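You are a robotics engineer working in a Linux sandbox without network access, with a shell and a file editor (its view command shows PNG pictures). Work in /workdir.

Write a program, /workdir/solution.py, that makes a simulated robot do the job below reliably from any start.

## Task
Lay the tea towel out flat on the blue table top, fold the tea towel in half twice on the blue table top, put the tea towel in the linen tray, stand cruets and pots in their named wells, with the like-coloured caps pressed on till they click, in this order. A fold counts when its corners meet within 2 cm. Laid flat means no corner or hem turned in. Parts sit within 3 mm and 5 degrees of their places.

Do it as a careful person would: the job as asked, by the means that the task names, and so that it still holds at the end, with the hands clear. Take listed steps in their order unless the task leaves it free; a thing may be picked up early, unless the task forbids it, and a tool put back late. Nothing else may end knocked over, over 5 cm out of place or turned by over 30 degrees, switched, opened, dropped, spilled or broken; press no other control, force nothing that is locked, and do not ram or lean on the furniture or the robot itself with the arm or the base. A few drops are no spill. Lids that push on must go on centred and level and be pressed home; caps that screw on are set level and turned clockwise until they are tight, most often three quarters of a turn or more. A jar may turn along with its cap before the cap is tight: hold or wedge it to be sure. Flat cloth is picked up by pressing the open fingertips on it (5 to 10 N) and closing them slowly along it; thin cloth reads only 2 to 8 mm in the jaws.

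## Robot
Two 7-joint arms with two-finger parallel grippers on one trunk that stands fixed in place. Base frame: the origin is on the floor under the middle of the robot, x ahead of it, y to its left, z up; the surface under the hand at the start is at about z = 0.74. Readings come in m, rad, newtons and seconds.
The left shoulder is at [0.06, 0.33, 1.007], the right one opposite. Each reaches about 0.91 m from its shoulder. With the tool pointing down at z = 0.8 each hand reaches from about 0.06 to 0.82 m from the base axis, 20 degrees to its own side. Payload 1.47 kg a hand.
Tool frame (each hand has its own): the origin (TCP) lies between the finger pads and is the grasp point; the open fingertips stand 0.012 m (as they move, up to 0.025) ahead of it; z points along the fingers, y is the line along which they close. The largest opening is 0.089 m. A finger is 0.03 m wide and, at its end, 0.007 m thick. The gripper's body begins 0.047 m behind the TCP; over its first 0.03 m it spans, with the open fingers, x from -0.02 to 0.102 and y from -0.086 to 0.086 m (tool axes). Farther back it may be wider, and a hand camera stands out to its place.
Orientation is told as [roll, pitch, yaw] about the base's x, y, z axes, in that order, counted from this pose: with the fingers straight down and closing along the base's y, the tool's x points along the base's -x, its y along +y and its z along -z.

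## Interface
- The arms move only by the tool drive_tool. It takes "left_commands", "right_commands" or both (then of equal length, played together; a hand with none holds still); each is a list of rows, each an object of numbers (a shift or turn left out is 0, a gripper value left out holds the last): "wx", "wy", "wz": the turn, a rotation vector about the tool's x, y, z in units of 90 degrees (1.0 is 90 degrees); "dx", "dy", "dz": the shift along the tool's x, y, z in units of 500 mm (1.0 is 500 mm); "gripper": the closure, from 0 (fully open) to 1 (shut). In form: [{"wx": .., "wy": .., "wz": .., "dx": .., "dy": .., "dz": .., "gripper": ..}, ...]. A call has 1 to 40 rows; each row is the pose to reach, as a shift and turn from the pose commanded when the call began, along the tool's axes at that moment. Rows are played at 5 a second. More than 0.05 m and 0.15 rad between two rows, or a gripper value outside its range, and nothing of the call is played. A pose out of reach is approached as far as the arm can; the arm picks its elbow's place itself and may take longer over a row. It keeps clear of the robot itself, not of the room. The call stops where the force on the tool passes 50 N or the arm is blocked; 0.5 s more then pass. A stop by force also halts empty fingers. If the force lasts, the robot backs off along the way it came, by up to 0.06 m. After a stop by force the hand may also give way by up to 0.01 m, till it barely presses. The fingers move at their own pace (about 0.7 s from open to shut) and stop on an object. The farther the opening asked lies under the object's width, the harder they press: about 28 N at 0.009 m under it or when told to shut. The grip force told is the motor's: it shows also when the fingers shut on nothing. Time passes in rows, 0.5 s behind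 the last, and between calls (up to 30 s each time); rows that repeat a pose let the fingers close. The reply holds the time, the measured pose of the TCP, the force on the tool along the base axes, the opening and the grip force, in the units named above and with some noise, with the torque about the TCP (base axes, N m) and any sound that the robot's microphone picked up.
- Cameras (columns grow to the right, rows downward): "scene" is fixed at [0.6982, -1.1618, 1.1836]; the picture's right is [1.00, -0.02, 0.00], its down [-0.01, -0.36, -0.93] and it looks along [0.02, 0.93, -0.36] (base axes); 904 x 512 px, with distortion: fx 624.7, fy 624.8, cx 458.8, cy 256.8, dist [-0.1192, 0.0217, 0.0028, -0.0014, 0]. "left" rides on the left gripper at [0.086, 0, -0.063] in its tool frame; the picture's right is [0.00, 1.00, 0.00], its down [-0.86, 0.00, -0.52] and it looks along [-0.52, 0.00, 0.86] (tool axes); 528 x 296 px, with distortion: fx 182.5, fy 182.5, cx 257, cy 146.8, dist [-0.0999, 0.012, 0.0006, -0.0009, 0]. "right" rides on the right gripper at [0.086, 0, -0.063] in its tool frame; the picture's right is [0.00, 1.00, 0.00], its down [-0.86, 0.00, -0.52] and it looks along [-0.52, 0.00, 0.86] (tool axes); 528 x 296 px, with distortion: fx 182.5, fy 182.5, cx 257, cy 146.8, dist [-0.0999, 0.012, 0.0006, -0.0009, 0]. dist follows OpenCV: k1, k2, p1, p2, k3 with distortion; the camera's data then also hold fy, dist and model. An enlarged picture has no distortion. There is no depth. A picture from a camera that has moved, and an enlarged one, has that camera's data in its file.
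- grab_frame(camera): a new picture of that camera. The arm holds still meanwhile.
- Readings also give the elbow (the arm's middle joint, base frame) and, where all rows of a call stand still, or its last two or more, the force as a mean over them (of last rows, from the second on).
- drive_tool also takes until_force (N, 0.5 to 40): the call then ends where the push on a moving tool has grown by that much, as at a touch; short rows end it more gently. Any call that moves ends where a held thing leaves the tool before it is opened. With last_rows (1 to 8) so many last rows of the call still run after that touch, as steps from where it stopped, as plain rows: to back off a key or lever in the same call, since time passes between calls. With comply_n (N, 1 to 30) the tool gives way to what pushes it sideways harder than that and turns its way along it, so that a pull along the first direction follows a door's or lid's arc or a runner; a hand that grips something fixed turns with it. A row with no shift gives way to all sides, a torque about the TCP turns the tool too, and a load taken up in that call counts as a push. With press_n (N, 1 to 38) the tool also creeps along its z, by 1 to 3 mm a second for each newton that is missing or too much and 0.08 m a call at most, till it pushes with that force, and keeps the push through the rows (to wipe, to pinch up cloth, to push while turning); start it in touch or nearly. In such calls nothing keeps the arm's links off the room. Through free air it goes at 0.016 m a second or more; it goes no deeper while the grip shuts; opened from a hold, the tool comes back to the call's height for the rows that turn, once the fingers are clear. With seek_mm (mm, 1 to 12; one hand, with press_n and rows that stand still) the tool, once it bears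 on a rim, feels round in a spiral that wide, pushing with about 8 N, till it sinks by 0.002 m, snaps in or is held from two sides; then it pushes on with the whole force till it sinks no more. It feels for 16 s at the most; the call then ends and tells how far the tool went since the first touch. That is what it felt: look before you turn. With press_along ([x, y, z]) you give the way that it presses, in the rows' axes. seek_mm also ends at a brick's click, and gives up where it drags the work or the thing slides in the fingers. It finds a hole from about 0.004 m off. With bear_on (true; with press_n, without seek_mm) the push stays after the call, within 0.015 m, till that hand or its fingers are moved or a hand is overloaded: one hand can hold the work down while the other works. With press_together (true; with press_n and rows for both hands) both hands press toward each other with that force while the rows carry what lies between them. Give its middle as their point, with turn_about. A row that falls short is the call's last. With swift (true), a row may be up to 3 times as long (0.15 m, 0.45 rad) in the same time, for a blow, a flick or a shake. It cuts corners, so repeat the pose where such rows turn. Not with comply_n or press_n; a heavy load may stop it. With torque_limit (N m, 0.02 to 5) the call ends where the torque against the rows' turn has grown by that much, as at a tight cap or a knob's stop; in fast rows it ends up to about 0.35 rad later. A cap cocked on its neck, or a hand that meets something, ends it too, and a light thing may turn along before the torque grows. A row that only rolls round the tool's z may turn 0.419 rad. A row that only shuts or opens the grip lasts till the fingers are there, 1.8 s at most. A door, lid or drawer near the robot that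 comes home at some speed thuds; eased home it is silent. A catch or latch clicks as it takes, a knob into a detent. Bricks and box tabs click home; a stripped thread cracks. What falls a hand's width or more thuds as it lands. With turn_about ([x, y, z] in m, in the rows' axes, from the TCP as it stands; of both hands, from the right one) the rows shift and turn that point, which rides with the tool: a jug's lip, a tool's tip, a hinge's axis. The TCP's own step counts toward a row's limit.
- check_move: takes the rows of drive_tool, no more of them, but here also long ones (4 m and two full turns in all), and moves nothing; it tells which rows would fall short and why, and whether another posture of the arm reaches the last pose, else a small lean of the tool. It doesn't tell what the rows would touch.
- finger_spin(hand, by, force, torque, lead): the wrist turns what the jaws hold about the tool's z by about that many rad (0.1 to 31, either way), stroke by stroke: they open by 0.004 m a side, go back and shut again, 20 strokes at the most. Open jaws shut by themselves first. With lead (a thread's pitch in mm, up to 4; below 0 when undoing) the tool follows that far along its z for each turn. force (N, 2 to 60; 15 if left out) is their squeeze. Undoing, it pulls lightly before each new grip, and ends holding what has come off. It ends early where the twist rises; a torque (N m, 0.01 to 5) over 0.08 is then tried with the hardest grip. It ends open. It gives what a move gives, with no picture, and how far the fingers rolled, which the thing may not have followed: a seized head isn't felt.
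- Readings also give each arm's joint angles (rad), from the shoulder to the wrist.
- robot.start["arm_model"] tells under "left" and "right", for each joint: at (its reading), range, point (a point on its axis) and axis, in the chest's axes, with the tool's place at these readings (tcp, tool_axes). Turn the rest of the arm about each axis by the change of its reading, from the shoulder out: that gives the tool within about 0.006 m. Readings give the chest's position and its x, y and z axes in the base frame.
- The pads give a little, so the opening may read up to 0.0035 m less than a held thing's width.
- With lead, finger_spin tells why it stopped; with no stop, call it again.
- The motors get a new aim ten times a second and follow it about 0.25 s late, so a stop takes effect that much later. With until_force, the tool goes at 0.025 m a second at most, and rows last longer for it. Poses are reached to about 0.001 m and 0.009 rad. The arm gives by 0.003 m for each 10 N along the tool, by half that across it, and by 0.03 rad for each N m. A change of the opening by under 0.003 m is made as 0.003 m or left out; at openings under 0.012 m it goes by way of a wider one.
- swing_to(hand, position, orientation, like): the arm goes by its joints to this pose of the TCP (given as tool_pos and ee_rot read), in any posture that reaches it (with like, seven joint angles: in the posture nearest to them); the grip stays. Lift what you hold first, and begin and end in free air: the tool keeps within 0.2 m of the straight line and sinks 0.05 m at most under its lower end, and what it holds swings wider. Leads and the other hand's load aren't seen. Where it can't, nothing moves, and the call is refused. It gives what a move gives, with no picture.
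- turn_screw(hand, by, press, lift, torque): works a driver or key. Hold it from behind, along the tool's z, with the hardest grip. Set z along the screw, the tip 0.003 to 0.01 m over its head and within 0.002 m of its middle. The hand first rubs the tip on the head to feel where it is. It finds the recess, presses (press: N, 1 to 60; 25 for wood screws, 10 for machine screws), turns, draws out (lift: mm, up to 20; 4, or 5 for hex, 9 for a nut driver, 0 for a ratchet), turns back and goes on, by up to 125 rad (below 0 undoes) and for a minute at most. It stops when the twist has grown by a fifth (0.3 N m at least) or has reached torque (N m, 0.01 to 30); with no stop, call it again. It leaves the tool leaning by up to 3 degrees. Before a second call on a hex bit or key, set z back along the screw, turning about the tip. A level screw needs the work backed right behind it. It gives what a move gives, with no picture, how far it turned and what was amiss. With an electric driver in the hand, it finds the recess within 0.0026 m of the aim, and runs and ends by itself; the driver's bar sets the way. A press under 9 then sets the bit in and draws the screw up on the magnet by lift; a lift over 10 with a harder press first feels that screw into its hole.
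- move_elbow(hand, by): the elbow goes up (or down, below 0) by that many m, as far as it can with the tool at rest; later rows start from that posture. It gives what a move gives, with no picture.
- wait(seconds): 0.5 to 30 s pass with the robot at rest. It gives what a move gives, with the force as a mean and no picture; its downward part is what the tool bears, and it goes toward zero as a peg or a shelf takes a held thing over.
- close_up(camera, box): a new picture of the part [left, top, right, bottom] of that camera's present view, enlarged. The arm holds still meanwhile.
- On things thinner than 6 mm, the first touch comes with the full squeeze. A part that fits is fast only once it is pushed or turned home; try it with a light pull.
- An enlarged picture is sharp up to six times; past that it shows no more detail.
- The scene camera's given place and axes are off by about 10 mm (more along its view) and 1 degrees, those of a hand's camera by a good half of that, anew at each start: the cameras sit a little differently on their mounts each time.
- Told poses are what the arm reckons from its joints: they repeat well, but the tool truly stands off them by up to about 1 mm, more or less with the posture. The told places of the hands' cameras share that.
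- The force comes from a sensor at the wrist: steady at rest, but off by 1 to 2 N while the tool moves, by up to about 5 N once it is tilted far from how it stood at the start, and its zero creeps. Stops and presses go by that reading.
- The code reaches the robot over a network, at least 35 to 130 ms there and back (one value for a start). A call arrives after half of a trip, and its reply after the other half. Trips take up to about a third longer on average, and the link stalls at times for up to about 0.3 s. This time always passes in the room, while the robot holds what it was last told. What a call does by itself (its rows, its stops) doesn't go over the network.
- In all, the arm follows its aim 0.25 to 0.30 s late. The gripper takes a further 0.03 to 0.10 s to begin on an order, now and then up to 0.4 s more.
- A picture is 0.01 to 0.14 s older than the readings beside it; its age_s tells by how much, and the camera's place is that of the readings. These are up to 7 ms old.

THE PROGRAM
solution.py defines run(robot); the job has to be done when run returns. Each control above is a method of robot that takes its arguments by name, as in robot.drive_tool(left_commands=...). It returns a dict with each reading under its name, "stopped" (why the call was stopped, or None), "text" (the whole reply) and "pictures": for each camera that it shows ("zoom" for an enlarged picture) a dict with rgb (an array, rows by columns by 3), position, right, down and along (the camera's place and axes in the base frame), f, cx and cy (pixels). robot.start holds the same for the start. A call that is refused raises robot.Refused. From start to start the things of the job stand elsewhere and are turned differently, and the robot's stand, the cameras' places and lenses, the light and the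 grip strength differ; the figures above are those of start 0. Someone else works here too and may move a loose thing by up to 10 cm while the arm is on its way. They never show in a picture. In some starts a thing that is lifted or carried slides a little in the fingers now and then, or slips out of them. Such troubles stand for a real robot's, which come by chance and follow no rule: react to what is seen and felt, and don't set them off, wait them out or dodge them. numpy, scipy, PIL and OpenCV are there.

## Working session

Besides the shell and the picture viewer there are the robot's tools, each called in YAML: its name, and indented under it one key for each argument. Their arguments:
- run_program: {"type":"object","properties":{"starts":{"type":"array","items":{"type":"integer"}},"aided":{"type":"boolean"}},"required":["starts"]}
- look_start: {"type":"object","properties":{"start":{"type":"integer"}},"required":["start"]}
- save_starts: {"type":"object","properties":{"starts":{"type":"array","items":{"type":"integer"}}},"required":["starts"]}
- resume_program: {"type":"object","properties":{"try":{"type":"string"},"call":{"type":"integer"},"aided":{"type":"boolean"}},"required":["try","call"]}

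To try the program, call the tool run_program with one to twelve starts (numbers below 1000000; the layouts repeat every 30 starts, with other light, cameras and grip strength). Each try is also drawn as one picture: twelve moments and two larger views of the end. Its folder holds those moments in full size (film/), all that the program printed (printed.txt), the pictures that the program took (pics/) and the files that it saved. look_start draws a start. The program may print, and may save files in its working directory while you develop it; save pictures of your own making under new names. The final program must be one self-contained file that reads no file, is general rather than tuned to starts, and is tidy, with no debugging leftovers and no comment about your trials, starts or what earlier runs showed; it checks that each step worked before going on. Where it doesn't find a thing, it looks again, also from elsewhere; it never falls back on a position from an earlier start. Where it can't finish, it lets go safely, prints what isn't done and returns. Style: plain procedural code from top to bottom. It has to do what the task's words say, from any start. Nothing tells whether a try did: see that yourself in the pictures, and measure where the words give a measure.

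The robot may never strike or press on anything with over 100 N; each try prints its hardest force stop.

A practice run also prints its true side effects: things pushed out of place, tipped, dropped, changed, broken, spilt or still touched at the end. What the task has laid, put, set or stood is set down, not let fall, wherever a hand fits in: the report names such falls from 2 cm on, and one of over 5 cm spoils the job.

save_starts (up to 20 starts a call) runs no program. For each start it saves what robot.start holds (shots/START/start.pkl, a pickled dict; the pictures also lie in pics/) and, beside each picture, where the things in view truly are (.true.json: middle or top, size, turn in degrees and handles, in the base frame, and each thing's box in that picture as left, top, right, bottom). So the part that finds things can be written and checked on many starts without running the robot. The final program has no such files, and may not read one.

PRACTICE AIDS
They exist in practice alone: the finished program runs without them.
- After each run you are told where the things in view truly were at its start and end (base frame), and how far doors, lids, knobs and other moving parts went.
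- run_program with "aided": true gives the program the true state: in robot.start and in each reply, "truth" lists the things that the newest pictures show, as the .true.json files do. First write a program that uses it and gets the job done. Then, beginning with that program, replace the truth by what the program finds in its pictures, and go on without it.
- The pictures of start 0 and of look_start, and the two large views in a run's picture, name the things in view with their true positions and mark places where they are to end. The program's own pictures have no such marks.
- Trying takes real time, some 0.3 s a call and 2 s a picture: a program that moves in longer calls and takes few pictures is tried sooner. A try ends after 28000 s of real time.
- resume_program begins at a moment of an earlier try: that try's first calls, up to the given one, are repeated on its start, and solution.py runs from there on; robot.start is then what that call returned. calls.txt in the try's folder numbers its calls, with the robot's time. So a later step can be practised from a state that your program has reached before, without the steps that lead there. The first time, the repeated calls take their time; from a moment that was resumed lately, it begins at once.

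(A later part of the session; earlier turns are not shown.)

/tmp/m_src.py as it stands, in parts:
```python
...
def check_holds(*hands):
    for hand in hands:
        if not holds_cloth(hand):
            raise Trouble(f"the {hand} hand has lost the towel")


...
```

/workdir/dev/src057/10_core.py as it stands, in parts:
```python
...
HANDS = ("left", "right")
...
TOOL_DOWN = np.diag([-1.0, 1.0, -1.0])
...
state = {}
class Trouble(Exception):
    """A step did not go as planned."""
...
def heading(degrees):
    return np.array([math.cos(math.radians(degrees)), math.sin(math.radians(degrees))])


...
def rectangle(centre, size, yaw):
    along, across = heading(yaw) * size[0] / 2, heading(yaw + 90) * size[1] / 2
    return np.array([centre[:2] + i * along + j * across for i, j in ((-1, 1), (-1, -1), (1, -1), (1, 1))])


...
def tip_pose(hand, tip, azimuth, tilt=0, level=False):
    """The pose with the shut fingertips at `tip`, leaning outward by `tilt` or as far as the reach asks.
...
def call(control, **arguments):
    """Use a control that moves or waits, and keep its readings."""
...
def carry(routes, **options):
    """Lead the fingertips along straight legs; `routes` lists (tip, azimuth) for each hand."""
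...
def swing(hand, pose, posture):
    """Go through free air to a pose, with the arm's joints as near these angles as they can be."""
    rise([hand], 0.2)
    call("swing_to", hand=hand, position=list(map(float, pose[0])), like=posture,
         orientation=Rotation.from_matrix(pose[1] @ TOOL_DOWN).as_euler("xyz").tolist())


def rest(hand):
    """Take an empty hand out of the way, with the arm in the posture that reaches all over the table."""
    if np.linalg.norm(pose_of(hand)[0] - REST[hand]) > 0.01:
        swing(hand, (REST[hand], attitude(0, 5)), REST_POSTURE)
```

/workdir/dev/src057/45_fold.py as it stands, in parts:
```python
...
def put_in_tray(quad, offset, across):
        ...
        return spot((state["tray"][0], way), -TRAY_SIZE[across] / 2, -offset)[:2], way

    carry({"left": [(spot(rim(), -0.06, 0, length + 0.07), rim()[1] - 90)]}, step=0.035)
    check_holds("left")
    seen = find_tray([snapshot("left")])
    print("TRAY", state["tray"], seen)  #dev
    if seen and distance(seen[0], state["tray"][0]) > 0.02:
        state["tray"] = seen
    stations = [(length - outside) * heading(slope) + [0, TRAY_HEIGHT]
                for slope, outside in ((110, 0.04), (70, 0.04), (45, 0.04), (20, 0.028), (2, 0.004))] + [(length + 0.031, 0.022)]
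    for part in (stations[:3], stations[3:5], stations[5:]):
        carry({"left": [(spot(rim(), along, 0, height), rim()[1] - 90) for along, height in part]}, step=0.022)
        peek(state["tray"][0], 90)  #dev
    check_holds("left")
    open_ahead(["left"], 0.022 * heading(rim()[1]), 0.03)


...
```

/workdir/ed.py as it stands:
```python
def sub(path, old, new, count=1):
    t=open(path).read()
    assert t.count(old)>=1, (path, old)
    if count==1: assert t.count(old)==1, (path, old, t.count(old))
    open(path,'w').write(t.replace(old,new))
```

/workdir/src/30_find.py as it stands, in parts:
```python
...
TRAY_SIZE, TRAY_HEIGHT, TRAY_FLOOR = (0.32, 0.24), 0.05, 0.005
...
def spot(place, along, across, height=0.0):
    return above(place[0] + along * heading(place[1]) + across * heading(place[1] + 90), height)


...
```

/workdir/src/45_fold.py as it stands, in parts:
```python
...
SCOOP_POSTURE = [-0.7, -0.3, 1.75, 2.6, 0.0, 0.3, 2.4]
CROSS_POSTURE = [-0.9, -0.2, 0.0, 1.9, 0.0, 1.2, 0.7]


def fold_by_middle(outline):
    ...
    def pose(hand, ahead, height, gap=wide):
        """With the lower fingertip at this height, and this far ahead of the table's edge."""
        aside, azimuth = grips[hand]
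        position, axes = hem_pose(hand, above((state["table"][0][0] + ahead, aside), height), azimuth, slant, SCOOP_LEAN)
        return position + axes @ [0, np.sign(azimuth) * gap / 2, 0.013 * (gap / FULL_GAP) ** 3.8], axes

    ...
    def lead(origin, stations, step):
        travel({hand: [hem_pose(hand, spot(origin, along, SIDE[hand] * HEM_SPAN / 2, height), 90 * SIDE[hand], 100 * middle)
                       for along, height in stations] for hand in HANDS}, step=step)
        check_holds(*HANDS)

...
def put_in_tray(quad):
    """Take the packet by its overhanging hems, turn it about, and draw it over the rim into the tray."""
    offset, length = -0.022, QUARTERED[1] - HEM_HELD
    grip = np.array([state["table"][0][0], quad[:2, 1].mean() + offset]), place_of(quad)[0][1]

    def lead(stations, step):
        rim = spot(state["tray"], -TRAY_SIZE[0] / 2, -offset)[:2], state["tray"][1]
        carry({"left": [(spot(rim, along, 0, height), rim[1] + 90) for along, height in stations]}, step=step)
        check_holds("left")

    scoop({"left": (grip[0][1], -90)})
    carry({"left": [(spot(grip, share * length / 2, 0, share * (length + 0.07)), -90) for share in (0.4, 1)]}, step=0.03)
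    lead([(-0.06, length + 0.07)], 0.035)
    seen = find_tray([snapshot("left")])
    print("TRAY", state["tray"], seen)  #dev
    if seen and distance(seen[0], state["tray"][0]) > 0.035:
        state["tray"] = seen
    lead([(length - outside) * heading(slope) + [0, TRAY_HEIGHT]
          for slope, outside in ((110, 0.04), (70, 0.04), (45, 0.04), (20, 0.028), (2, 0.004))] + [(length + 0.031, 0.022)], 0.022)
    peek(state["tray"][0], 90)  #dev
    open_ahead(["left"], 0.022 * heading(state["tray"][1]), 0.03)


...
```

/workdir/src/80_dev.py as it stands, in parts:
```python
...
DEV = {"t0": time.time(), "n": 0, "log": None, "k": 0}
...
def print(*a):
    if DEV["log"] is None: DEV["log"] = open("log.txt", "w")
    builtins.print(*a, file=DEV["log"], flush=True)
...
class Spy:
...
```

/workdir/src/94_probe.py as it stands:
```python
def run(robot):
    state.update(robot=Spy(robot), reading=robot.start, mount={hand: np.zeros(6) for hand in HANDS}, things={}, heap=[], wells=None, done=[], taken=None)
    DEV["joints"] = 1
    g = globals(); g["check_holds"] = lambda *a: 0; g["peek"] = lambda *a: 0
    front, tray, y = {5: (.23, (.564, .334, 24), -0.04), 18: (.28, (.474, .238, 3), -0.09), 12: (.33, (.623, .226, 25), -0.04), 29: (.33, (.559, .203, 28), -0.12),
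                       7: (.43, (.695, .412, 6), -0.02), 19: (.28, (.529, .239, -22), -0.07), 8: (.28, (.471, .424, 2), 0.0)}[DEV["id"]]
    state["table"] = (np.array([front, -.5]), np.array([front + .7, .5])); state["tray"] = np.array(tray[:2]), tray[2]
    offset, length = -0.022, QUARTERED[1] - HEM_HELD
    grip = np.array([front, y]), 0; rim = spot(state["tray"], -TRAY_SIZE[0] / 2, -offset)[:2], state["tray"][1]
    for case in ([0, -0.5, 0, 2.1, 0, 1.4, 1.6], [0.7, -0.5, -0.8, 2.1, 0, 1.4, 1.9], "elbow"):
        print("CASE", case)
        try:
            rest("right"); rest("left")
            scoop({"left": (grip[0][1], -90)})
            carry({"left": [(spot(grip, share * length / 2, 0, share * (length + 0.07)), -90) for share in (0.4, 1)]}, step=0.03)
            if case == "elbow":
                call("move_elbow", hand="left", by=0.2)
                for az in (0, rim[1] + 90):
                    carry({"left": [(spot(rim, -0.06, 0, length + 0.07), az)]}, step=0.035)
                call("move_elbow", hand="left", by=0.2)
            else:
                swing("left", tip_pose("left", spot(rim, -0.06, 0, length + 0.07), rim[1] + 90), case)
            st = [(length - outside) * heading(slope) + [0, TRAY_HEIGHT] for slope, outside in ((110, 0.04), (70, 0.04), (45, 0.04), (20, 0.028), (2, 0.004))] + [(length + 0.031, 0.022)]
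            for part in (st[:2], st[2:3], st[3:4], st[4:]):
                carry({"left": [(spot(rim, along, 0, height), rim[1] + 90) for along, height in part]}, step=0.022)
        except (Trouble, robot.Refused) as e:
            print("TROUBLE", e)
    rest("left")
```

```bash
cd /workdir && cat src/35_survey.py && cat src/20_see.py && for s in 18 19 5; do grep -E "CASE|TROUBLE|swing|carry|lead|run" runs/059_start$s/log.txt | cut -c1-220 | head -40; done
```

```text
# ---------------------------------------------------------------- getting to know the table

def search(hand, what, find, pictures=()):
    """Look from one place after another till `find` makes the thing out in the pictures."""
    found = find(pictures) if pictures else None
    for ahead, aside, height, azimuth in ((0.6, 0.33, 0.5, 0), (0.5, 0.42, 0.36, 70), (0.5, 0.15, 0.36, -70), (0.72, 0.3, 0.36, 0)):
        if found is not None:
            return found
        fly({hand: view_pose(hand, (ahead, min(aside * SIDE[hand], 0.24)), height, azimuth)})
        found = find([snapshot(hand)])
    if found is None:
        raise Trouble(f"the {what} is not to be seen")
    return found


def close_view(hand, name):
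    shape, place = SHAPE[name], state["things"][name]
    return enlargement(hand, np.vstack([ring(place, shape["radius"] + 0.025, floor_at(place) + height) for height in (0, shape["height"])]))


def measure(picture, name):
    """The exact place of a thing that stands about where it was last seen, or None."""
    floor = floor_at(state["things"][name])
    rough = find_thing([picture], name, state["things"][name], 0.025, floor=floor)
    return None if rough is None else fit_upright(picture, name, rough, floor)


def sightings(hand, names):
    """The direction, in the camera's axes, to the top of each of these things that the hand can see."""
    for name in names:
        picture = close_view(hand, name)
        place = measure(picture, name)
        DEV.setdefault("shots", []).append(dict(picture, tag="cal " + name, truth=DEV.get("truth")))  #dev
        if place is not None:
            origin, axes = camera_of(picture)
            yield name, picture, unit((above(place, SHAPE[name]["height"]) - origin) @ axes)


def fit_mounts(seen):
    """Work out how the cameras sit on their mounts, so that all sightings agree on where the things stand."""
    names = list(state["things"])
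    start = np.concatenate([np.zeros(12)] + [state["things"][name] for name in names])
    leeway = ([0.008] * 3 + [0.015] * 3) * 2 + [0.05] * 2 * len(names)

    def unpack(values):
        return dict(zip(HANDS, values[:12].reshape(2, 6))), dict(zip(names, values[12:].reshape(-1, 2)))

    def misses(values):
        mounts, places = unpack(values)
        found = [(values - start) / leeway]
        for name, picture, direction in seen:
            origin, axes = camera_of(picture, mounts[picture["hand"]])
            found.append((unit((above(places[name], SHAPE[name]["height"]) - origin) @ axes) - direction) / 0.0015)
        return np.concatenate(found)

    values = start
    for loss in ("soft_l1", "cauchy"):
        values = least_squares(misses, values, loss=loss, x_scale=0.01).x
    print("CAL", len(seen), np.round(np.linalg.norm(misses(values)[len(start):].reshape(-1, 3), axis=1) * 1.5).astype(int).tolist(), np.round(values[:12] * 1000))  #dev
    state["mount"], state["things"] = unpack(values)


def calibrate():
    """Look at the small things from several sides with each hand, and correct the cameras by that."""
    seen = []
    for hand, count, middle in (("right", 6, (0.45, -0.33)), ("left", 3, (0.45, 0.0))):
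        names = sorted(SHAPE, key=lambda name: distance(state["things"][name], middle))[:count]
        centre = np.mean([state["things"][name] for name in names[:count - 1]], axis=0)
        for azimuth, height in ((70, 0.28), (-20, 0.42), (-100, 0.28)):
            fly({hand: view_pose(hand, centre, height, azimuth)})
            seen += sightings(hand, names)
        rest(hand)
    fit_mounts(seen)


def locate_tray():
    centre = state["tray"][0]
    fly({"left": view_pose("left", (centre[0] - 0.02, min(centre[1], state["table"][1][1] - 0.27)), 0.45, 0)}, gap=FULL_GAP)
    state["tray"] = search("left", "linen tray", find_tray, [snapshot("left")])


def survey():
    """Find the table, the tray, the stand and the small things."""
    pictures = {hand: [] for hand in HANDS}
    for ahead, height in ((0.62, 0.55), (0.56, 0.32)):
        fly({hand: view_pose(hand, (ahead, aside), height, 0) for hand, aside in (("left", 0.24), ("right", -0.33))})
        for hand in HANDS:
            pictures[hand].append(snapshot(hand))
    state["lens"] = {hand: pictures[hand][0] for hand in HANDS}
    state["blue"] = {hand: table_colour(pictures[hand][0]) for hand in HANDS}
    state["table"] = find_table(pictures["right"])
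    state["tray"] = search("left", "linen tray", find_tray, pictures["left"])
    state["stand"] = search("right", "cruet stand", find_stand, pictures["right"])
    for name in SHAPE:
        state["things"][name] = search("right", name, lambda views: find_thing(views, name), pictures["right"])
    calibrate()
    state["table"] = find_table(pictures["right"])
    state["stand"] = find_stand(pictures["right"]) or state["stand"]
    locate_tray()


# ---------------------------------------------------------------- seeing

def camera_of(picture, mount=None):
    """The place and axes of a picture's camera, corrected by how it sits on its mount."""
    mount = state["mount"][picture["hand"]] if mount is None else mount
    axes = np.stack([picture["right"], picture["down"], picture["along"]], axis=1)
    return picture["position"] + axes @ mount[:3], axes @ Rotation.from_rotvec(mount[3:]).as_matrix()


def project(picture, points):
    origin, axes = camera_of(picture)
    local = (points - origin) @ axes
    depth = np.maximum(local[..., 2], 1e-3)
    x, y = local[..., 0] / depth, local[..., 1] / depth
    if "dist" in picture:
        k1, k2, p1, p2 = picture["dist"][:4]
        r2 = np.minimum(x * x + y * y, 5.0)
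        radial = 1 + k1 * r2 + k2 * r2 * r2
        x, y = (x * radial + 2 * p1 * x * y + p2 * (r2 + 2 * x * x),
                y * radial + p1 * (r2 + 2 * y * y) + 2 * p2 * x * y)
    return np.stack([picture["f"] * x + picture["cx"], picture.get("fy", picture["f"]) * y + picture["cy"]], axis=-1)


def snapshot(hand):
    return dict(state["robot"].grab_frame(camera=hand)["pictures"][hand], hand=hand, gap=gap_of(hand))


def enlargement(hand, points):
    """A picture of just the part of the hand camera's view that holds these points."""
    position, axes = pose_of(hand)
    pitch = math.radians(CAMERA_PITCH)
    lens = dict(state["lens"][hand], hand=hand, position=position + axes @ CAMERA_IN_TOOL, right=axes[:, 1],
                down=axes @ [-math.cos(pitch), 0, -math.sin(pitch)], along=axes @ [-math.sin(pitch), 0, math.cos(pitch)])
    pixels = project(lens, np.asarray(points))
    size = np.array(lens["rgb"].shape[1::-1])
    low = np.clip(pixels.min(axis=0), 0, size - 40)
    high = np.clip(pixels.max(axis=0), low + 40, size)
    box = [int(value) for value in (*low, *high)]
    return dict(state["robot"].close_up(camera=hand, box=box)["pictures"]["zoom"], hand=hand, gap=gap_of(hand))


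def ring(centre, radius, height=0.0):
    return np.array([above(centre[:2] + radius * way, height) for way in CIRCLE])


def view_pose(hand, point, height, azimuth=None):
    """A pose from which the camera sees the point from this height, from as nearly overhead as the arm can."""
    radial = outward(hand, point)
    azimuth = radial if azimuth is None else azimuth
    for back in sorted(np.arange(-0.2, 0.45, 0.01), key=abs):
        axes = lean(math.degrees(math.atan2(back, height)), radial) @ attitude(azimuth, CAMERA_PITCH - 13)
        pose = (above(np.asarray(point)[:2] - back * heading(radial), height) - axes @ CAMERA_IN_TOOL, axes)
        if not too_far(hand, pose) and not too_near(hand, pose):
            return pose
    raise Trouble("no view of that place is in reach")


def log_colours(rgb):
    """Redness, blueness and lightness, on scales on which the light's colour is a mere offset."""
    logs = np.log(cv2.GaussianBlur(rgb.astype(np.float32), (0, 0), 0.8) + 4)
    return np.stack([logs[..., 0] - logs[..., 1], logs[..., 2] - logs[..., 1], logs.mean(axis=2)], axis=-1)


def table_colour(picture):
    """The colour of the blue top, which is the bluest large thing in a wide view."""
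    colours = log_colours(picture["rgb"]).reshape(-1, 3)
    colours = colours[colours[:, 2] > np.median(colours[:, 2]) - 0.3]
    blueness = colours[:, 1] - colours[:, 0]
    return np.median(colours[blueness > np.percentile(blueness, 90) - 0.12], axis=0)


def tints(picture):
    return log_colours(picture["rgb"]) - state["blue"][picture["hand"]]


def sample(picture, image, points):
    """An image's values at points in space, and which of them are in view and not behind the fingers."""
    pixels = project(picture, points).astype(np.float32)
    seen = np.all((pixels >= 1) & (pixels <= np.array(image.shape[1::-1]) - 2), axis=-1)
    sideways, down = np.moveaxis((pixels - [picture["cx"], picture["cy"]]) / picture["f"], -1, 0)
    seen &= (down < 0.21) | ((down < 0.65) & (np.abs(sideways) < 4 * picture["gap"] - 0.02))
    flat = np.resize(pixels, (pixels[..., 0].size // 1000 + 1, 1000, 2))
    values = cv2.remap(image, flat, None, cv2.INTER_LINEAR).reshape(-1, *image.shape[2:])
    return values[:seen.size].reshape(*seen.shape, *image.shape[2:]), seen


def flatten(picture, image, centre, radius, cell, height=0.0):
    """Resample an image on a level square grid; gives the values, where they are in view, and the grid's points."""
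    steps = np.arange(radius, -radius, -cell)
    grid = np.stack(np.meshgrid(centre[0] + steps, centre[1] + steps, [TABLE_Z + height], indexing="ij"), axis=-1)[:, :, 0]
    return (*sample(picture, image, grid), grid[..., :2])


def disc(radius):
    return cv2.getStructuringElement(cv2.MORPH_ELLIPSE, (2 * radius + 1, 2 * radius + 1))


def tidy(mask, radius):
    """The mask without specks, threads and pinholes."""
    mask = cv2.morphologyEx(mask.astype(np.uint8), cv2.MORPH_CLOSE, disc(1))
    return cv2.morphologyEx(mask, cv2.MORPH_OPEN, disc(radius)) > 0


CASE [0, -0.5, 0, 2.1, 0, 1.4, 1.6]
1 swing<rest t4/4 R[370,-520,1120] F[0,0,0] g88.8/0 E[-31,-340,1290] J[-5,-27,-21,117,-7,84,-24]
2 swing<rest t8/8 L[420,300,1120] F[0,0,0] g88.8/0 E[-20,341,1294] J[7,-26,-1,118,-1,83,6]
3 swing<scoop t10/12 L[317,-90,916] F[1,0,0] g88.8/0 E[118,282,1295] J[0,7,66,125,-31,49,-5]
5 scoop<_run_code t18/26 L[283,-90,782] F[0,0,0] g0.0/19 E[199,243,1256] J[18,26,50,129,-60,42,23]
8 swing<_run_code t25/34 L[261,244,1058] F[0,0,0] g0.0/19 E[-125,397,1230] J[21,-52,3,142,0,91,110] STOP stopped (left hand): the arm was blocked (forearm on something outside); the commanded pos
CASE [0.7, -0.5, -0.8, 2.1, 0, 1.4, 1.9]
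13 rise<swing t36/47 L[564,265,965] F[1,0,0] g0.0/18 E[148,315,1291] J[14,7,-7,109,1,64,100]
14 swing<rest t38/50 L[420,301,1120] F[0,0,0] g0.0/19 E[-21,343,1293] J[8,-26,-2,118,-1,83,6]
15 swing<scoop t40/53 L[318,-90,915] F[0,0,0] g0.0/19 E[119,283,1295] J[-1,7,66,125,-31,49,-5]
17 scoop<_run_code t48/62 L[283,-90,782] F[0,0,0] g0.0/18 E[199,244,1256] J[18,26,50,129,-60,42,23]
20 swing<_run_code t56/72 L[301,180,1117] F[1,1,2] g0.0/18 E[-47,412,1272] J[41,-37,8,127,-19,92,96] STOP stopped (left hand): the arm was blocked (forearm on something outside); the commanded pos
TROUBLE stopped in row 3 (left hand): the arm was blocked (forearm on something outside); the commanded pose is now the measured one
CASE elbow
22 swing<rest t61/78 L[420,300,1120] F[0,0,0] g0.0/18 E[-20,342,1294] J[7,-26,-2,118,-1,83,6]
23 swing<scoop t63/80 L[318,-90,916] F[0,0,0] g0.0/18 E[119,283,1295] J[-1,7,67,125,-32,49,-5]
25 scoop<_run_code t71/91 L[283,-90,782] F[1,0,0] g0.0/19 E[199,244,1256] J[18,26,50,129,-61,42,23]
28 _run_code<_run_module_as_main t76/97 L[391,-91,1055] F[0,0,0] g0.0/19 E[158,266,1281] J[15,15,43,88,-10,81,-31] !!left hand out of reach,approached as far as the arm can: row 1
31 _run_code<_run_module_as_main t84/106 L[253,248,1055] F[0,0,0] g0.0/19 E[-154,332,1214] J[3,-56,11,143,9,92,103] !!left hand out of reach,approached as far as the arm can: row 1
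36 rise<swing t94/119 L[564,265,964] F[0,0,0] g0.0/19 E[150,325,1291] J[-4,8,12,109,-2,64,102]
37 swing<rest t97/123 L[420,300,1121] F[0,0,0] g0.0/18 E[-21,341,1293] J[7,-26,-1,118,-1,83,6]
CASE [0, -0.5, 0, 2.1, 0, 1.4, 1.6]
1 swing<rest t3/5 R[370,-520,1120] F[0,0,0] g89.0/0 E[-33,-344,1290] J[-3,-27,-22,117,-8,84,-23]
2 swing<rest t7/9 L[420,300,1120] F[0,-1,0] g89.0/0 E[-20,339,1294] J[6,-26,-1,118,-1,83,5]
3 swing<scoop t9/12 L[318,-70,916] F[0,0,0] g89.0/0 E[80,283,1300] J[-3,-1,66,129,-22,45,-12]
5 scoop<_run_code t17/21 L[284,-70,782] F[0,-1,0] g0.0/22 E[193,257,1263] J[13,23,52,133,-61,39,23]
8 swing<_run_code t23/31 L[333,342,1055] F[0,0,0] g0.0/22 E[-90,381,1259] J[15,-42,-12,137,-8,84,75]
CASE [0.7, -0.5, -0.8, 2.1, 0, 1.4, 1.9]
13 rise<swing t34/44 L[622,224,965] F[0,0,0] g0.0/22 E[202,289,1265] J[20,20,-12,92,5,68,75]
14 swing<rest t36/47 L[420,300,1120] F[0,0,0] g0.0/22 E[-20,342,1293] J[7,-26,-2,118,-1,83,6]
15 swing<scoop t38/51 L[318,-70,915] F[0,0,0] g0.0/21 E[79,283,1300] J[-4,-1,67,129,-22,45,-13]
17 scoop<_run_code t46/59 L[284,-71,783] F[0,0,0] g0.0/22 E[192,255,1263] J[14,23,52,133,-60,40,23]
20 swing<_run_code t52/67 L[369,297,1096] F[0,-1,0] g0.0/22 E[-46,398,1277] J[30,-35,-8,128,-20,87,68] STOP stopped (left hand): the arm was blocked (forearm on something outside); the commanded pos
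TROUBLE stopped in row 3 (left hand): the arm was blocked; the commanded pose is now the measured one
CASE elbow
22 swing<rest t56/72 L[420,300,1120] F[0,-1,0] g0.0/22 E[-20,342,1293] J[7,-26,-2,118,-1,83,6]
23 swing<scoop t59/75 L[318,-70,916] F[0,-1,0] g0.0/22 E[80,283,1300] J[-3,-1,66,129,-22,45,-12]
25 scoop<_run_code t66/83 L[283,-71,782] F[0,-1,0] g0.0/22 E[192,254,1263] J[14,23,51,133,-60,40,22]
28 _run_code<_run_module_as_main t72/88 L[390,-69,1056] F[0,0,0] g0.0/22 E[134,272,1290] J[21,9,33,93,-5,79,-36] !!left hand out of reach,approached as far as the arm can: row 1
31 _run_code<_run_module_as_main t79/96 L[333,342,1055] F[0,0,0] g0.0/22 E[-87,278,1261] J[-16,-41,10,137,6,84,58] !!left hand out of reach,approached as far as the arm can: row 1
36 rise<swing t90/109 L[621,225,966] F[0,0,0] g0.0/23 E[210,328,1264] J[-6,20,20,92,-8,69,83]
37 swing<rest t92/112 L[420,300,1120] F[0,0,0] g0.0/22 E[-20,341,1293] J[7,-26,-1,118,-1,83,6]
CASE [0, -0.5, 0, 2.1, 0, 1.4, 1.6]
1 swing<rest t3/4 R[370,-520,1120] F[0,0,0] g88.7/0 E[-33,-344,1290] J[-3,-27,-22,117,-8,84,-23]
2 swing<rest t7/8 L[420,300,1120] F[1,0,0] g88.7/0 E[-20,341,1293] J[7,-26,-1,118,-1,83,6]
3 swing<scoop t9/12 L[268,-40,915] F[0,0,0] g88.7/0 E[-10,294,1294] J[8,-18,58,140,-1,43,-24]
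5 scoop<_run_code t18/33 L[233,-40,782] F[0,0,0] g0.0/20 E[12,221,1280] J[-43,-17,116,147,-6,20,-9]
8 swing<_run_code t25/42 L[354,265,1055] F[0,0,0] g0.0/21 E[-72,279,1269] J[-14,-38,19,133,12,83,114]
CASE [0.7, -0.5, -0.8, 2.1, 0, 1.4, 1.9]
13 rise<swing t36/55 L[638,392,965] F[1,0,0] g0.0/21 E[215,370,1258] J[-20,23,17,89,-7,70,112]
14 swing<rest t39/59 L[420,300,1120] F[0,0,0] g0.0/21 E[-20,341,1294] J[7,-26,-1,118,-1,83,6]
15 swing<scoop t41/62 L[268,-40,915] F[0,0,0] g0.0/21 E[-9,293,1294] J[7,-18,59,139,-2,43,-23]
17 scoop<_run_code t49/74 L[233,-40,783] F[0,1,0] g0.0/23 E[17,223,1282] J[-44,-16,116,148,-8,20,-8]
20 swing<_run_code t57/85 L[354,265,1055] F[0,1,0] g0.0/22 E[-45,412,1273] J[32,-36,-14,133,-9,82,136]
CASE elbow
25 rise<swing t68/99 L[638,392,965] F[1,0,0] g0.0/23 E[222,303,1255] J[19,25,-31,89,13,70,100]
26 swing<rest t71/102 L[420,300,1120] F[0,0,0] g0.0/23 E[-21,343,1293] J[8,-26,-2,118,-1,83,6]
27 swing<scoop t73/105 L[268,-40,916] F[0,0,0] g0.0/22 E[-9,293,1294] J[7,-18,59,139,-2,43,-23]
29 scoop<_run_code t81/116 L[234,-39,783] F[0,0,0] g0.0/23 E[12,222,1280] J[-42,-17,115,148,-5,20,-11]
32 _run_code<_run_module_as_main t86/122 L[340,-41,1055] F[1,0,0] g0.0/23 E[123,327,1298] J[-49,11,108,105,-11,78,-29] !!left hand out of reach,approached as far as the arm can: row 1
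TROUBLE stopped in row 14 (left hand): the arm was blocked (forearm on something outside); the commanded pose is now the measured one
34 swing<rest t93/131 L[420,300,1120] F[0,0,0] g0.0/23 E[-21,342,1293] J[7,-26,-2,118,-1,83,6]
```

```bash
cd /workdir && cat ed.py && python3 - <<'EOF'
from ed import sub
sub("src/45_fold.py", '''CROSS_POSTURE = [-0.9, -0.2, 0.0, 1.9, 0.0, 1.2, 0.7]
''', '''CROSS_POSTURE = [-0.9, -0.2, 0.0, 1.9, 0.0, 1.2, 0.7]
TRAY_POSTURE = [-0.3, -0.7, 0.35, 2.35, 0.2, 1.45, 1.7]
''')
sub("src/45_fold.py", '''    def lead(stations, step):
        rim = spot(state["tray"], -TRAY_SIZE[0] / 2, -offset)[:2], state["tray"][1]
        carry({"left": [(spot(rim, along, 0, height), rim[1] + 90) for along, height in stations]}, step=step)
        check_holds("left")

''', '''    def over_rim(along, height):
        return spot(state["tray"], along - TRAY_SIZE[0] / 2, -offset, height), state["tray"][1] + 90

''')
sub("src/45_fold.py", '''    lead([(-0.06, length + 0.07)], 0.035)
''', '''    swing("left", tip_pose("left", *over_rim(-0.05, length + 0.07)), TRAY_POSTURE)
    check_holds("left")
''')
sub("src/45_fold.py", '''    lead([(length - outside) * heading(slope) + [0, TRAY_HEIGHT]
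          for slope, outside in ((110, 0.04), (70, 0.04), (45, 0.04), (20, 0.028), (2, 0.004))] + [(length + 0.031, 0.022)], 0.022)
''', '''    stations = [(length - outside) * heading(slope) + [0, TRAY_HEIGHT]
                for slope, outside in ((108, 0.04), (70, 0.04), (45, 0.04), (20, 0.028), (2, 0.004))] + [(length + 0.031, 0.022)]
    carry({"left": [over_rim(*station) for station in stations]}, step=0.022)
    check_holds("left")
''')
sub("src/10_core.py", '''    call("swing_to", hand=hand, position=list(map(float, pose[0])), like=posture,
         orientation=Rotation.from_matrix(pose[1] @ TOOL_DOWN).as_euler("xyz").tolist())
''', '''    reply = call("swing_to", hand=hand, position=list(map(float, pose[0])), like=posture,
                 orientation=Rotation.from_matrix(pose[1] @ TOOL_DOWN).as_euler("xyz").tolist())
    if reply["stopped"]:
        raise Trouble(reply["stopped"])
''')
open("src/94_probe.py","w").write('''

def run(robot):
    state.update(robot=Spy(robot), reading=robot.start, mount={hand: np.zeros(6) for hand in HANDS}, things={}, heap=[], wells=None, done=[], taken=None)
    DEV["joints"] = 1
    g = globals(); g["check_holds"] = lambda *a: 0; g["peek"] = lambda *a: 0; g["find_tray"] = lambda *a: None; g["snapshot"] = lambda *a: None
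    front, tray, y = {5: (.23, (.564, .334, 24), -0.04), 18: (.28, (.474, .238, 3), -0.09), 12: (.33, (.623, .226, 25), -0.04), 29: (.33, (.559, .203, 28), -0.12),
                       7: (.43, (.695, .412, 6), -0.02), 19: (.28, (.529, .239, -22), -0.07), 8: (.28, (.471, .424, 2), 0.0)}[DEV["id"]]
    state["table"] = (np.array([front, -.5]), np.array([front + .7, .5])); state["tray"] = np.array(tray[:2]), tray[2]
    for dy in (0, 0.07):
        print("CASE", dy)
        try:
            rest("right"); rest("left")
            put_in_tray(rectangle(np.array([front + 0.1, y + dy + 0.022]), (0.238, 0.158), 0))
        except (Trouble, robot.Refused) as e:
            print("TROUBLE", e)
    rest("left")
''')
EOF
grep -n "def spot" -A6 src/30_find.py; python3 build.py 10 20 30 35 40 45 50 80 94 && python3 undef.py
```

```text
def sub(path, old, new, count=1):
    t=open(path).read()
    assert t.count(old)>=1, (path, old)
    if count==1: assert t.count(old)==1, (path, old, t.count(old))
    open(path,'w').write(t.replace(old,new))
75:def spot(place, along, across, height=0.0):
76-    return above(place[0] + along * heading(place[1]) + across * heading(place[1] + 90), height)
77-
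78-
79-def clear_of(points, place, size):
80-    """How far points lie outside a rectangle."""
81-    beyond = np.abs(local(points, place)) - np.array(size) / 2
1989 lines
unused ['plan_bay', 'dev_end', 'dev_start', 'survey', 'make_room', 'put_towel_away', 'fill_stand']
```

run_program:
  starts: [18,19,12,29,5,7,8]
  aided: true

```text
start 18: the program ran to its end; ended at 65 s after 22 calls; force stops 0; side effects: none; picture: runs/060_start18/film.png
truly, at the start (base frame, m): tea towel middle [0.498, -0.032, 0.761], its own corners [[0.629, 0.0, 0.741], [0.53, 0.008, 0.741], [0.385, -0.137, 0.741], [0.459, 0.01, 0.77]], 21% lying open; blue table top top [0.63, -0.05, 0.74], turned 90.0 degrees; linen tray top [0.474, 0.238, 0.745], turned -177.0 degrees; wooden cruet stand middle [0.65, -0.475, 0.752], turned 109.0 degrees; oil cruet middle [0.384, -0.455, 0.791], turned -162.0 degrees; vinegar cruet middle [0.516, -0.239, 0.791], turned 43.0 degrees; salt pot middle [0.337, -0.562, 0.77], turned 152.0 degrees; pepper pot middle [0.408, -0.354, 0.77], turned -80.0 degrees; green cruet cap middle [0.346, -0.201, 0.75], turned -87.0 degrees; purple cruet cap middle [0.432, -0.216, 0.75], turned 47.0 degrees; linen tray middle [0.474, 0.238, 0.765], turned -177.0 degrees; red thumb nut middle [0.51, -0.69, 0.748], turned 90.0 degrees; red thumb nut middle [0.42, -0.69, 0.748], turned 90.0 degrees
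truly, at the end (base frame, m): tea towel middle [0.498, -0.033, 0.76], its own corners [[0.629, 0.0, 0.741], [0.53, 0.008, 0.741], [0.388, -0.14, 0.741], [0.456, 0.009, 0.771]], 21% lying open; blue table top top [0.63, -0.05, 0.74], turned 90.0 degrees; linen tray top [0.474, 0.238, 0.745], turned -177.0 degrees; wooden cruet stand middle [0.65, -0.475, 0.752], turned 109.0 degrees; oil cruet middle [0.384, -0.455, 0.791], turned -162.0 degrees; vinegar cruet middle [0.516, -0.239, 0.791], turned 43.0 degrees; salt pot middle [0.337, -0.562, 0.77], turned 152.0 degrees; pepper pot middle [0.408, -0.354, 0.77], turned -80.0 degrees; green cruet cap middle [0.346, -0.201, 0.75], turned -87.0 degrees; purple cruet cap middle [0.432, -0.216, 0.75], turned 47.0 degrees; linen tray middle [0.474, 0.238, 0.765], turned -177.0 degrees; red thumb nut middle [0.42, -0.69, 0.748], turned 90.0 degrees; red thumb nut middle [0.51, -0.69, 0.748], turned 90.0 degrees; silver trough middle [0.4, -0.753, 0.748], turned -90.0 degrees

start 19: the program ran to its end; ended at 63 s after 22 calls; force stops 0; side effects: none; picture: runs/060_start19/film.png
truly, at the start (base frame, m): tea towel middle [0.576, -0.07, 0.759], its own corners [[0.671, -0.034, 0.741], [0.591, 0.004, 0.741], [0.494, -0.194, 0.765], [0.504, -0.034, 0.761]], 21% lying open; blue table top top [0.63, -0.05, 0.74], turned 90.0 degrees; linen tray top [0.529, 0.239, 0.745], turned 158.0 degrees; wooden cruet stand middle [0.692, -0.399, 0.752], turned -34.0 degrees; oil cruet middle [0.335, -0.339, 0.791], turned -148.0 degrees; vinegar cruet middle [0.535, -0.387, 0.791], turned 46.0 degrees; salt pot middle [0.433, -0.184, 0.77], turned -46.0 degrees; pepper pot middle [0.451, -0.396, 0.77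], turned -7.0 degrees; green cruet cap middle [0.393, -0.523, 0.75], turned -48.0 degrees; purple cruet cap middle [0.545, -0.263, 0.75], turned -84.0 degrees; linen tray middle [0.529, 0.239, 0.765], turned 158.0 degrees
truly, at the end (base frame, m): tea towel middle [0.576, -0.07, 0.759], its own corners [[0.671, -0.034, 0.741], [0.591, 0.004, 0.741], [0.494, -0.194, 0.765], [0.504, -0.034, 0.761]], 21% lying open; blue table top top [0.63, -0.05, 0.74], turned 90.0 degrees; linen tray top [0.529, 0.239, 0.745], turned 158.0 degrees; wooden cruet stand middle [0.692, -0.399, 0.752], turned -34.0 degrees; oil cruet middle [0.335, -0.339, 0.791], turned -148.0 degrees; vinegar cruet middle [0.535, -0.387, 0.791], turned 46.0 degrees; salt pot middle [0.433, -0.184, 0.77], turned -46.0 degrees; pepper pot middle [0.451, -0.396, 0.77], turned -7.0 degrees; green cruet cap middle [0.393, -0.523, 0.75], turned -48.0 degrees; purple cruet cap middle [0.545, -0.263, 0.75], turned -84.0 degrees; linen tray middle [0.529, 0.239, 0.765], turned 158.0 degrees; red thumb nut middle [0.42, -0.69, 0.748], turned 90.0 degrees; red thumb nut middle [0.51, -0.69, 0.748], turned 90.0 degrees; silver trough middle [0.4, -0.753, 0.748], turned -90.0 degrees

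start 12: the program ran to its end; ended at 68 s after 22 calls; force stops 0; side effects: none; picture: runs/060_start12/film.png
truly, at the start (base frame, m): tea towel middle [0.556, -0.058, 0.759], its own corners [[0.676, -0.079, 0.741], [0.598, -0.031, 0.741], [0.411, -0.123, 0.741], [0.451, -0.112, 0.741]], 19% lying open; blue table top top [0.68, -0.05, 0.74], turned 90.0 degrees; linen tray top [0.623, 0.226, 0.745], turned -155.0 degrees; wooden cruet stand middle [0.82, -0.466, 0.752], turned -88.0 degrees; oil cruet middle [0.548, -0.543, 0.791], turned 26.0 degrees; vinegar cruet middle [0.568, -0.238, 0.791], turned 173.0 degrees; salt pot middle [0.417, -0.557, 0.77], turned -13.0 degrees; pepper pot middle [0.376, -0.345, 0.77], turned -36.0 degrees; green cruet cap middle [0.637, -0.319, 0.75], turned 86.0 degrees; purple cruet cap middle [0.435, -0.344, 0.75], turned 64.0 degrees; linen tray middle [0.623, 0.226, 0.765], turned -155.0 degrees
truly, at the end (base frame, m): tea towel middle [0.556, -0.058, 0.759], its own corners [[0.676, -0.079, 0.741], [0.598, -0.031, 0.741], [0.411, -0.123, 0.741], [0.452, -0.114, 0.741]], 19% lying open; blue table top top [0.68, -0.05, 0.74], turned 90.0 degrees; linen tray top [0.623, 0.226, 0.745], turned -155.0 degrees; wooden cruet stand middle [0.82, -0.466, 0.752], turned -88.0 degrees; oil cruet middle [0.548, -0.543, 0.791], turned 26.0 degrees; vinegar cruet middle [0.568, -0.238, 0.791], turned 173.0 degrees; salt pot middle [0.417, -0.557, 0.77], turned -13.0 degrees; pepper pot middle [0.376, -0.345, 0.77], turned -36.0 degrees; green cruet cap middle [0.637, -0.319, 0.75], turned 86.0 degrees; purple cruet cap middle [0.435, -0.344, 0.75], turned 64.0 degrees; red thumb nut middle [0.47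, -0.69, 0.748], turned 90.0 degrees; linen tray middle [0.623, 0.226, 0.765], turned -155.0 degrees; silver trough middle [0.45, -0.753, 0.748], turned -90.0 degrees; red thumb nut middle [0.56, -0.69, 0.748], turned 90.0 degrees

start 29: the program ran to its end; ended at 65 s after 20 calls; force stops 0; side effects: none; picture: runs/060_start29/film.png
truly, at the start (base frame, m): tea towel middle [0.499, -0.068, 0.76], its own corners [[0.609, -0.026, 0.741], [0.517, -0.001, 0.741], [0.415, -0.192, 0.765], [0.416, -0.183, 0.749]], 21% lying open; blue table top top [0.68, -0.05, 0.74], turned 90.0 degrees; linen tray top [0.559, 0.203, 0.745], turned -152.0 degrees; wooden cruet stand middle [0.765, -0.285, 0.752], turned 178.0 degrees; oil cruet middle [0.47, -0.18, 0.791], turned 179.0 degrees; vinegar cruet middle [0.453, -0.252, 0.791], turned -74.0 degrees; salt pot middle [0.437, -0.474, 0.77], turned 144.0 degrees; pepper pot middle [0.421, -0.571, 0.77], turned -100.0 degrees; green cruet cap middle [0.604, -0.396, 0.75], turned 166.0 degrees; purple cruet cap middle [0.62, -0.281, 0.75], turned 101.0 degrees; linen tray middle [0.559, 0.203, 0.765], turned -152.0 degrees
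truly, at the end (base frame, m): tea towel middle [0.502, -0.068, 0.759], its own corners [[0.609, -0.026, 0.741], [0.517, -0.001, 0.741], [0.428, -0.197, 0.76], [0.424, -0.183, 0.744]], 20% lying open; blue table top top [0.68, -0.05, 0.74], turned 90.0 degrees; linen tray top [0.559, 0.203, 0.745], turned -152.0 degrees; wooden cruet stand middle [0.765, -0.285, 0.752], turned 178.0 degrees; oil cruet middle [0.47, -0.18, 0.791], turned 179.0 degrees; vinegar cruet middle [0.453, -0.252, 0.791], turned -74.0 degrees; salt pot middle [0.437, -0.474, 0.77], turned 144.0 degrees; pepper pot middle [0.421, -0.571, 0.77], turned -100.0 degrees; green cruet cap middle [0.604, -0.396, 0.75], turned 166.0 degrees; purple cruet cap middle [0.62, -0.281, 0.75], turned 101.0 degrees; linen tray middle [0.559, 0.203, 0.765], turned -152.0 degrees; red thumb nut middle [0.47, -0.69, 0.748], turned 90.0 degrees; silver trough middle [0.45, -0.753, 0.748], turned -90.0 degrees

start 5: the program ran to its end; ended at 67 s after 22 calls; force stops 0; side effects: none; picture: runs/060_start5/film.png
truly, at the start (base frame, m): tea towel middle [0.383, -0.003, 0.76], its own corners [[0.509, 0.019, 0.742], [0.419, 0.047, 0.741], [0.277, -0.126, 0.745], [0.336, -0.026, 0.758]], 20% lying open; blue table top top [0.58, 0.05, 0.74], turned 90.0 degrees; linen tray top [0.564, 0.334, 0.745], turned -156.0 degrees; wooden cruet stand middle [0.679, -0.36, 0.752], turned 118.0 degrees; oil cruet middle [0.326, -0.401, 0.791], turned 71.0 degrees; vinegar cruet middle [0.297, -0.152, 0.791], turned 153.0 degrees; salt pot middle [0.468, -0.351, 0.77], turned -114.0 degrees; pepper pot middle [0.517, -0.095, 0.77], turned -41.0 degrees; green cruet cap middle [0.491, -0.227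, 0.75], turned 52.0 degrees; purple cruet cap middle [0.343, -0.222, 0.75], turned 53.0 degrees; linen tray middle [0.564, 0.334, 0.765], turned -156.0 degrees
truly, at the end (base frame, m): tea towel middle [0.384, -0.003, 0.759], its own corners [[0.509, 0.02, 0.742], [0.419, 0.047, 0.741], [0.278, -0.124, 0.746], [0.347, -0.028, 0.761]], 21% lying open; blue table top top [0.58, 0.05, 0.74], turned 90.0 degrees; linen tray top [0.564, 0.334, 0.745], turned -156.0 degrees; wooden cruet stand middle [0.679, -0.36, 0.752], turned 118.0 degrees; oil cruet middle [0.326, -0.401, 0.791], turned 71.0 degrees; vinegar cruet middle [0.297, -0.152, 0.791], turned 153.0 degrees; salt pot middle [0.468, -0.351, 0.77], turned -114.0 degrees; pepper pot middle [0.517, -0.095, 0.77], turned -41.0 degrees; green cruet cap middle [0.491, -0.227, 0.75], turned 52.0 degrees; purple cruet cap middle [0.343, -0.222, 0.75], turned 53.0 degrees; red thumb nut middle [0.37, -0.59, 0.748], turned 90.0 degrees; red thumb nut middle [0.46, -0.59, 0.748], turned 90.0 degrees; linen tray middle [0.564, 0.334, 0.765], turned -156.0 degrees; silver trough middle [0.35, -0.653, 0.748], turned -90.0 degrees; silver trough middle [0.35, -0.719, 0.748], turned -90.0 degrees; silver trough middle [0.53, -0.653, 0.748], turned -90.0 degrees

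start 7: the program ran to its end; ended at 64 s after 22 calls; force stops 0; side effects: none; picture: runs/060_start7/film.png
truly, at the start (base frame, m): tea towel middle [0.634, 0.037, 0.758], its own corners [[0.765, 0.062, 0.741], [0.675, 0.086, 0.741], [0.514, -0.063, 0.777], [0.531, -0.071, 0.758]], 22% lying open; blue table top top [0.78, 0.05, 0.74], turned 90.0 degrees; linen tray top [0.695, 0.412, 0.745], turned -174.0 degrees; wooden cruet stand middle [0.734, -0.323, 0.752], turned -91.0 degrees; oil cruet middle [0.601, -0.362, 0.791], turned 176.0 degrees; vinegar cruet middle [0.496, -0.307, 0.791], turned 77.0 degrees; salt pot middle [0.538, -0.413, 0.77], turned -29.0 degrees; pepper pot middle [0.613, -0.167, 0.77], turned -3.0 degrees; green cruet cap middle [0.635, -0.446, 0.75], turned 177.0 degrees; purple cruet cap middle [0.73, -0.172, 0.75], turned 51.0 degrees; red thumb nut middle [0.57, -0.59, 0.748], turned 90.0 degrees; red thumb nut middle [0.66, -0.59, 0.748], turned 90.0 degrees; silver trough middle [0.55, -0.653, 0.748], turned -90.0 degrees
truly, at the end (base frame, m): tea towel middle [0.635, 0.037, 0.757], its own corners [[0.765, 0.062, 0.741], [0.675, 0.086, 0.741], [0.51, -0.056, 0.776], [0.528, -0.071, 0.745]], 23% lying open; blue table top top [0.78, 0.05, 0.74], turned 90.0 degrees; linen tray top [0.695, 0.412, 0.745], turned -174.0 degrees; wooden cruet stand middle [0.734, -0.323, 0.752], turned -91.0 degrees; oil cruet middle [0.601, -0.362, 0.791], turned 176.0 degrees; vinegar cruet middle [0.496, -0.307, 0.791], turned 77.0 degrees; salt pot middle [0.538, -0.413, 0.77], turned -29.0 degrees; pepper pot middle [0.613, -0.167, 0.77], turned -3.0 degrees; green cruet cap middle [0.635, -0.446, 0.75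], turned 177.0 degrees; purple cruet cap middle [0.73, -0.172, 0.75], turned 51.0 degrees; red thumb nut middle [0.57, -0.59, 0.748], turned 90.0 degrees; silver trough middle [0.55, -0.653, 0.748], turned -90.0 degrees

start 8: the program ran to its end; ended at 63 s after 22 calls; force stops 0; side effects: none; picture: runs/060_start8/film.png
truly, at the start (base frame, m): tea towel middle [0.497, 0.132, 0.762], its own corners [[0.614, 0.165, 0.743], [0.523, 0.195, 0.741], [0.409, 0.01, 0.746], [0.452, 0.121, 0.768]], 20% lying open; blue table top top [0.63, 0.1, 0.74], turned 90.0 degrees; linen tray top [0.471, 0.424, 0.745], turned -178.0 degrees; wooden cruet stand middle [0.759, -0.173, 0.752], turned 89.0 degrees; oil cruet middle [0.636, -0.116, 0.791], turned -167.0 degrees; vinegar cruet middle [0.4, -0.195, 0.791], turned 37.0 degrees; salt pot middle [0.449, -0.091, 0.77], turned 109.0 degrees; pepper pot middle [0.315, -0.258, 0.77], turned -142.0 degrees; green cruet cap middle [0.677, -0.311, 0.75], turned -151.0 degrees; purple cruet cap middle [0.369, -0.371, 0.75], turned -51.0 degrees; red thumb nut middle [0.42, -0.54, 0.748], turned 90.0 degrees; linen tray middle [0.471, 0.424, 0.765], turned -178.0 degrees
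truly, at the end (base frame, m): tea towel middle [0.497, 0.132, 0.762], its own corners [[0.614, 0.165, 0.743], [0.523, 0.195, 0.741], [0.409, 0.01, 0.745], [0.452, 0.121, 0.768]], 20% lying open; blue table top top [0.63, 0.1, 0.74], turned 90.0 degrees; linen tray top [0.471, 0.424, 0.745], turned -178.0 degrees; wooden cruet stand middle [0.759, -0.173, 0.752], turned 89.0 degrees; oil cruet middle [0.636, -0.116, 0.791], turned -167.0 degrees; vinegar cruet middle [0.4, -0.195, 0.791], turned 37.0 degrees; salt pot middle [0.449, -0.091, 0.77], turned 109.0 degrees; pepper pot middle [0.315, -0.258, 0.77], turned -142.0 degrees; green cruet cap middle [0.677, -0.311, 0.75], turned -151.0 degrees; purple cruet cap middle [0.369, -0.371, 0.75], turned -51.0 degrees; red thumb nut middle [0.42, -0.54, 0.748], turned 90.0 degrees; silver trough middle [0.4, -0.603, 0.748], turned -90.0 degrees; linen tray middle [0.471, 0.424, 0.765], turned -178.0 degrees; red thumb nut middle [0.51, -0.54, 0.748], turned 90.0 degrees; silver trough middle [0.4, -0.669, 0.748], turned -90.0 degrees; silver trough middle [0.4, -0.735, 0.748], turned -90.0 degrees
```

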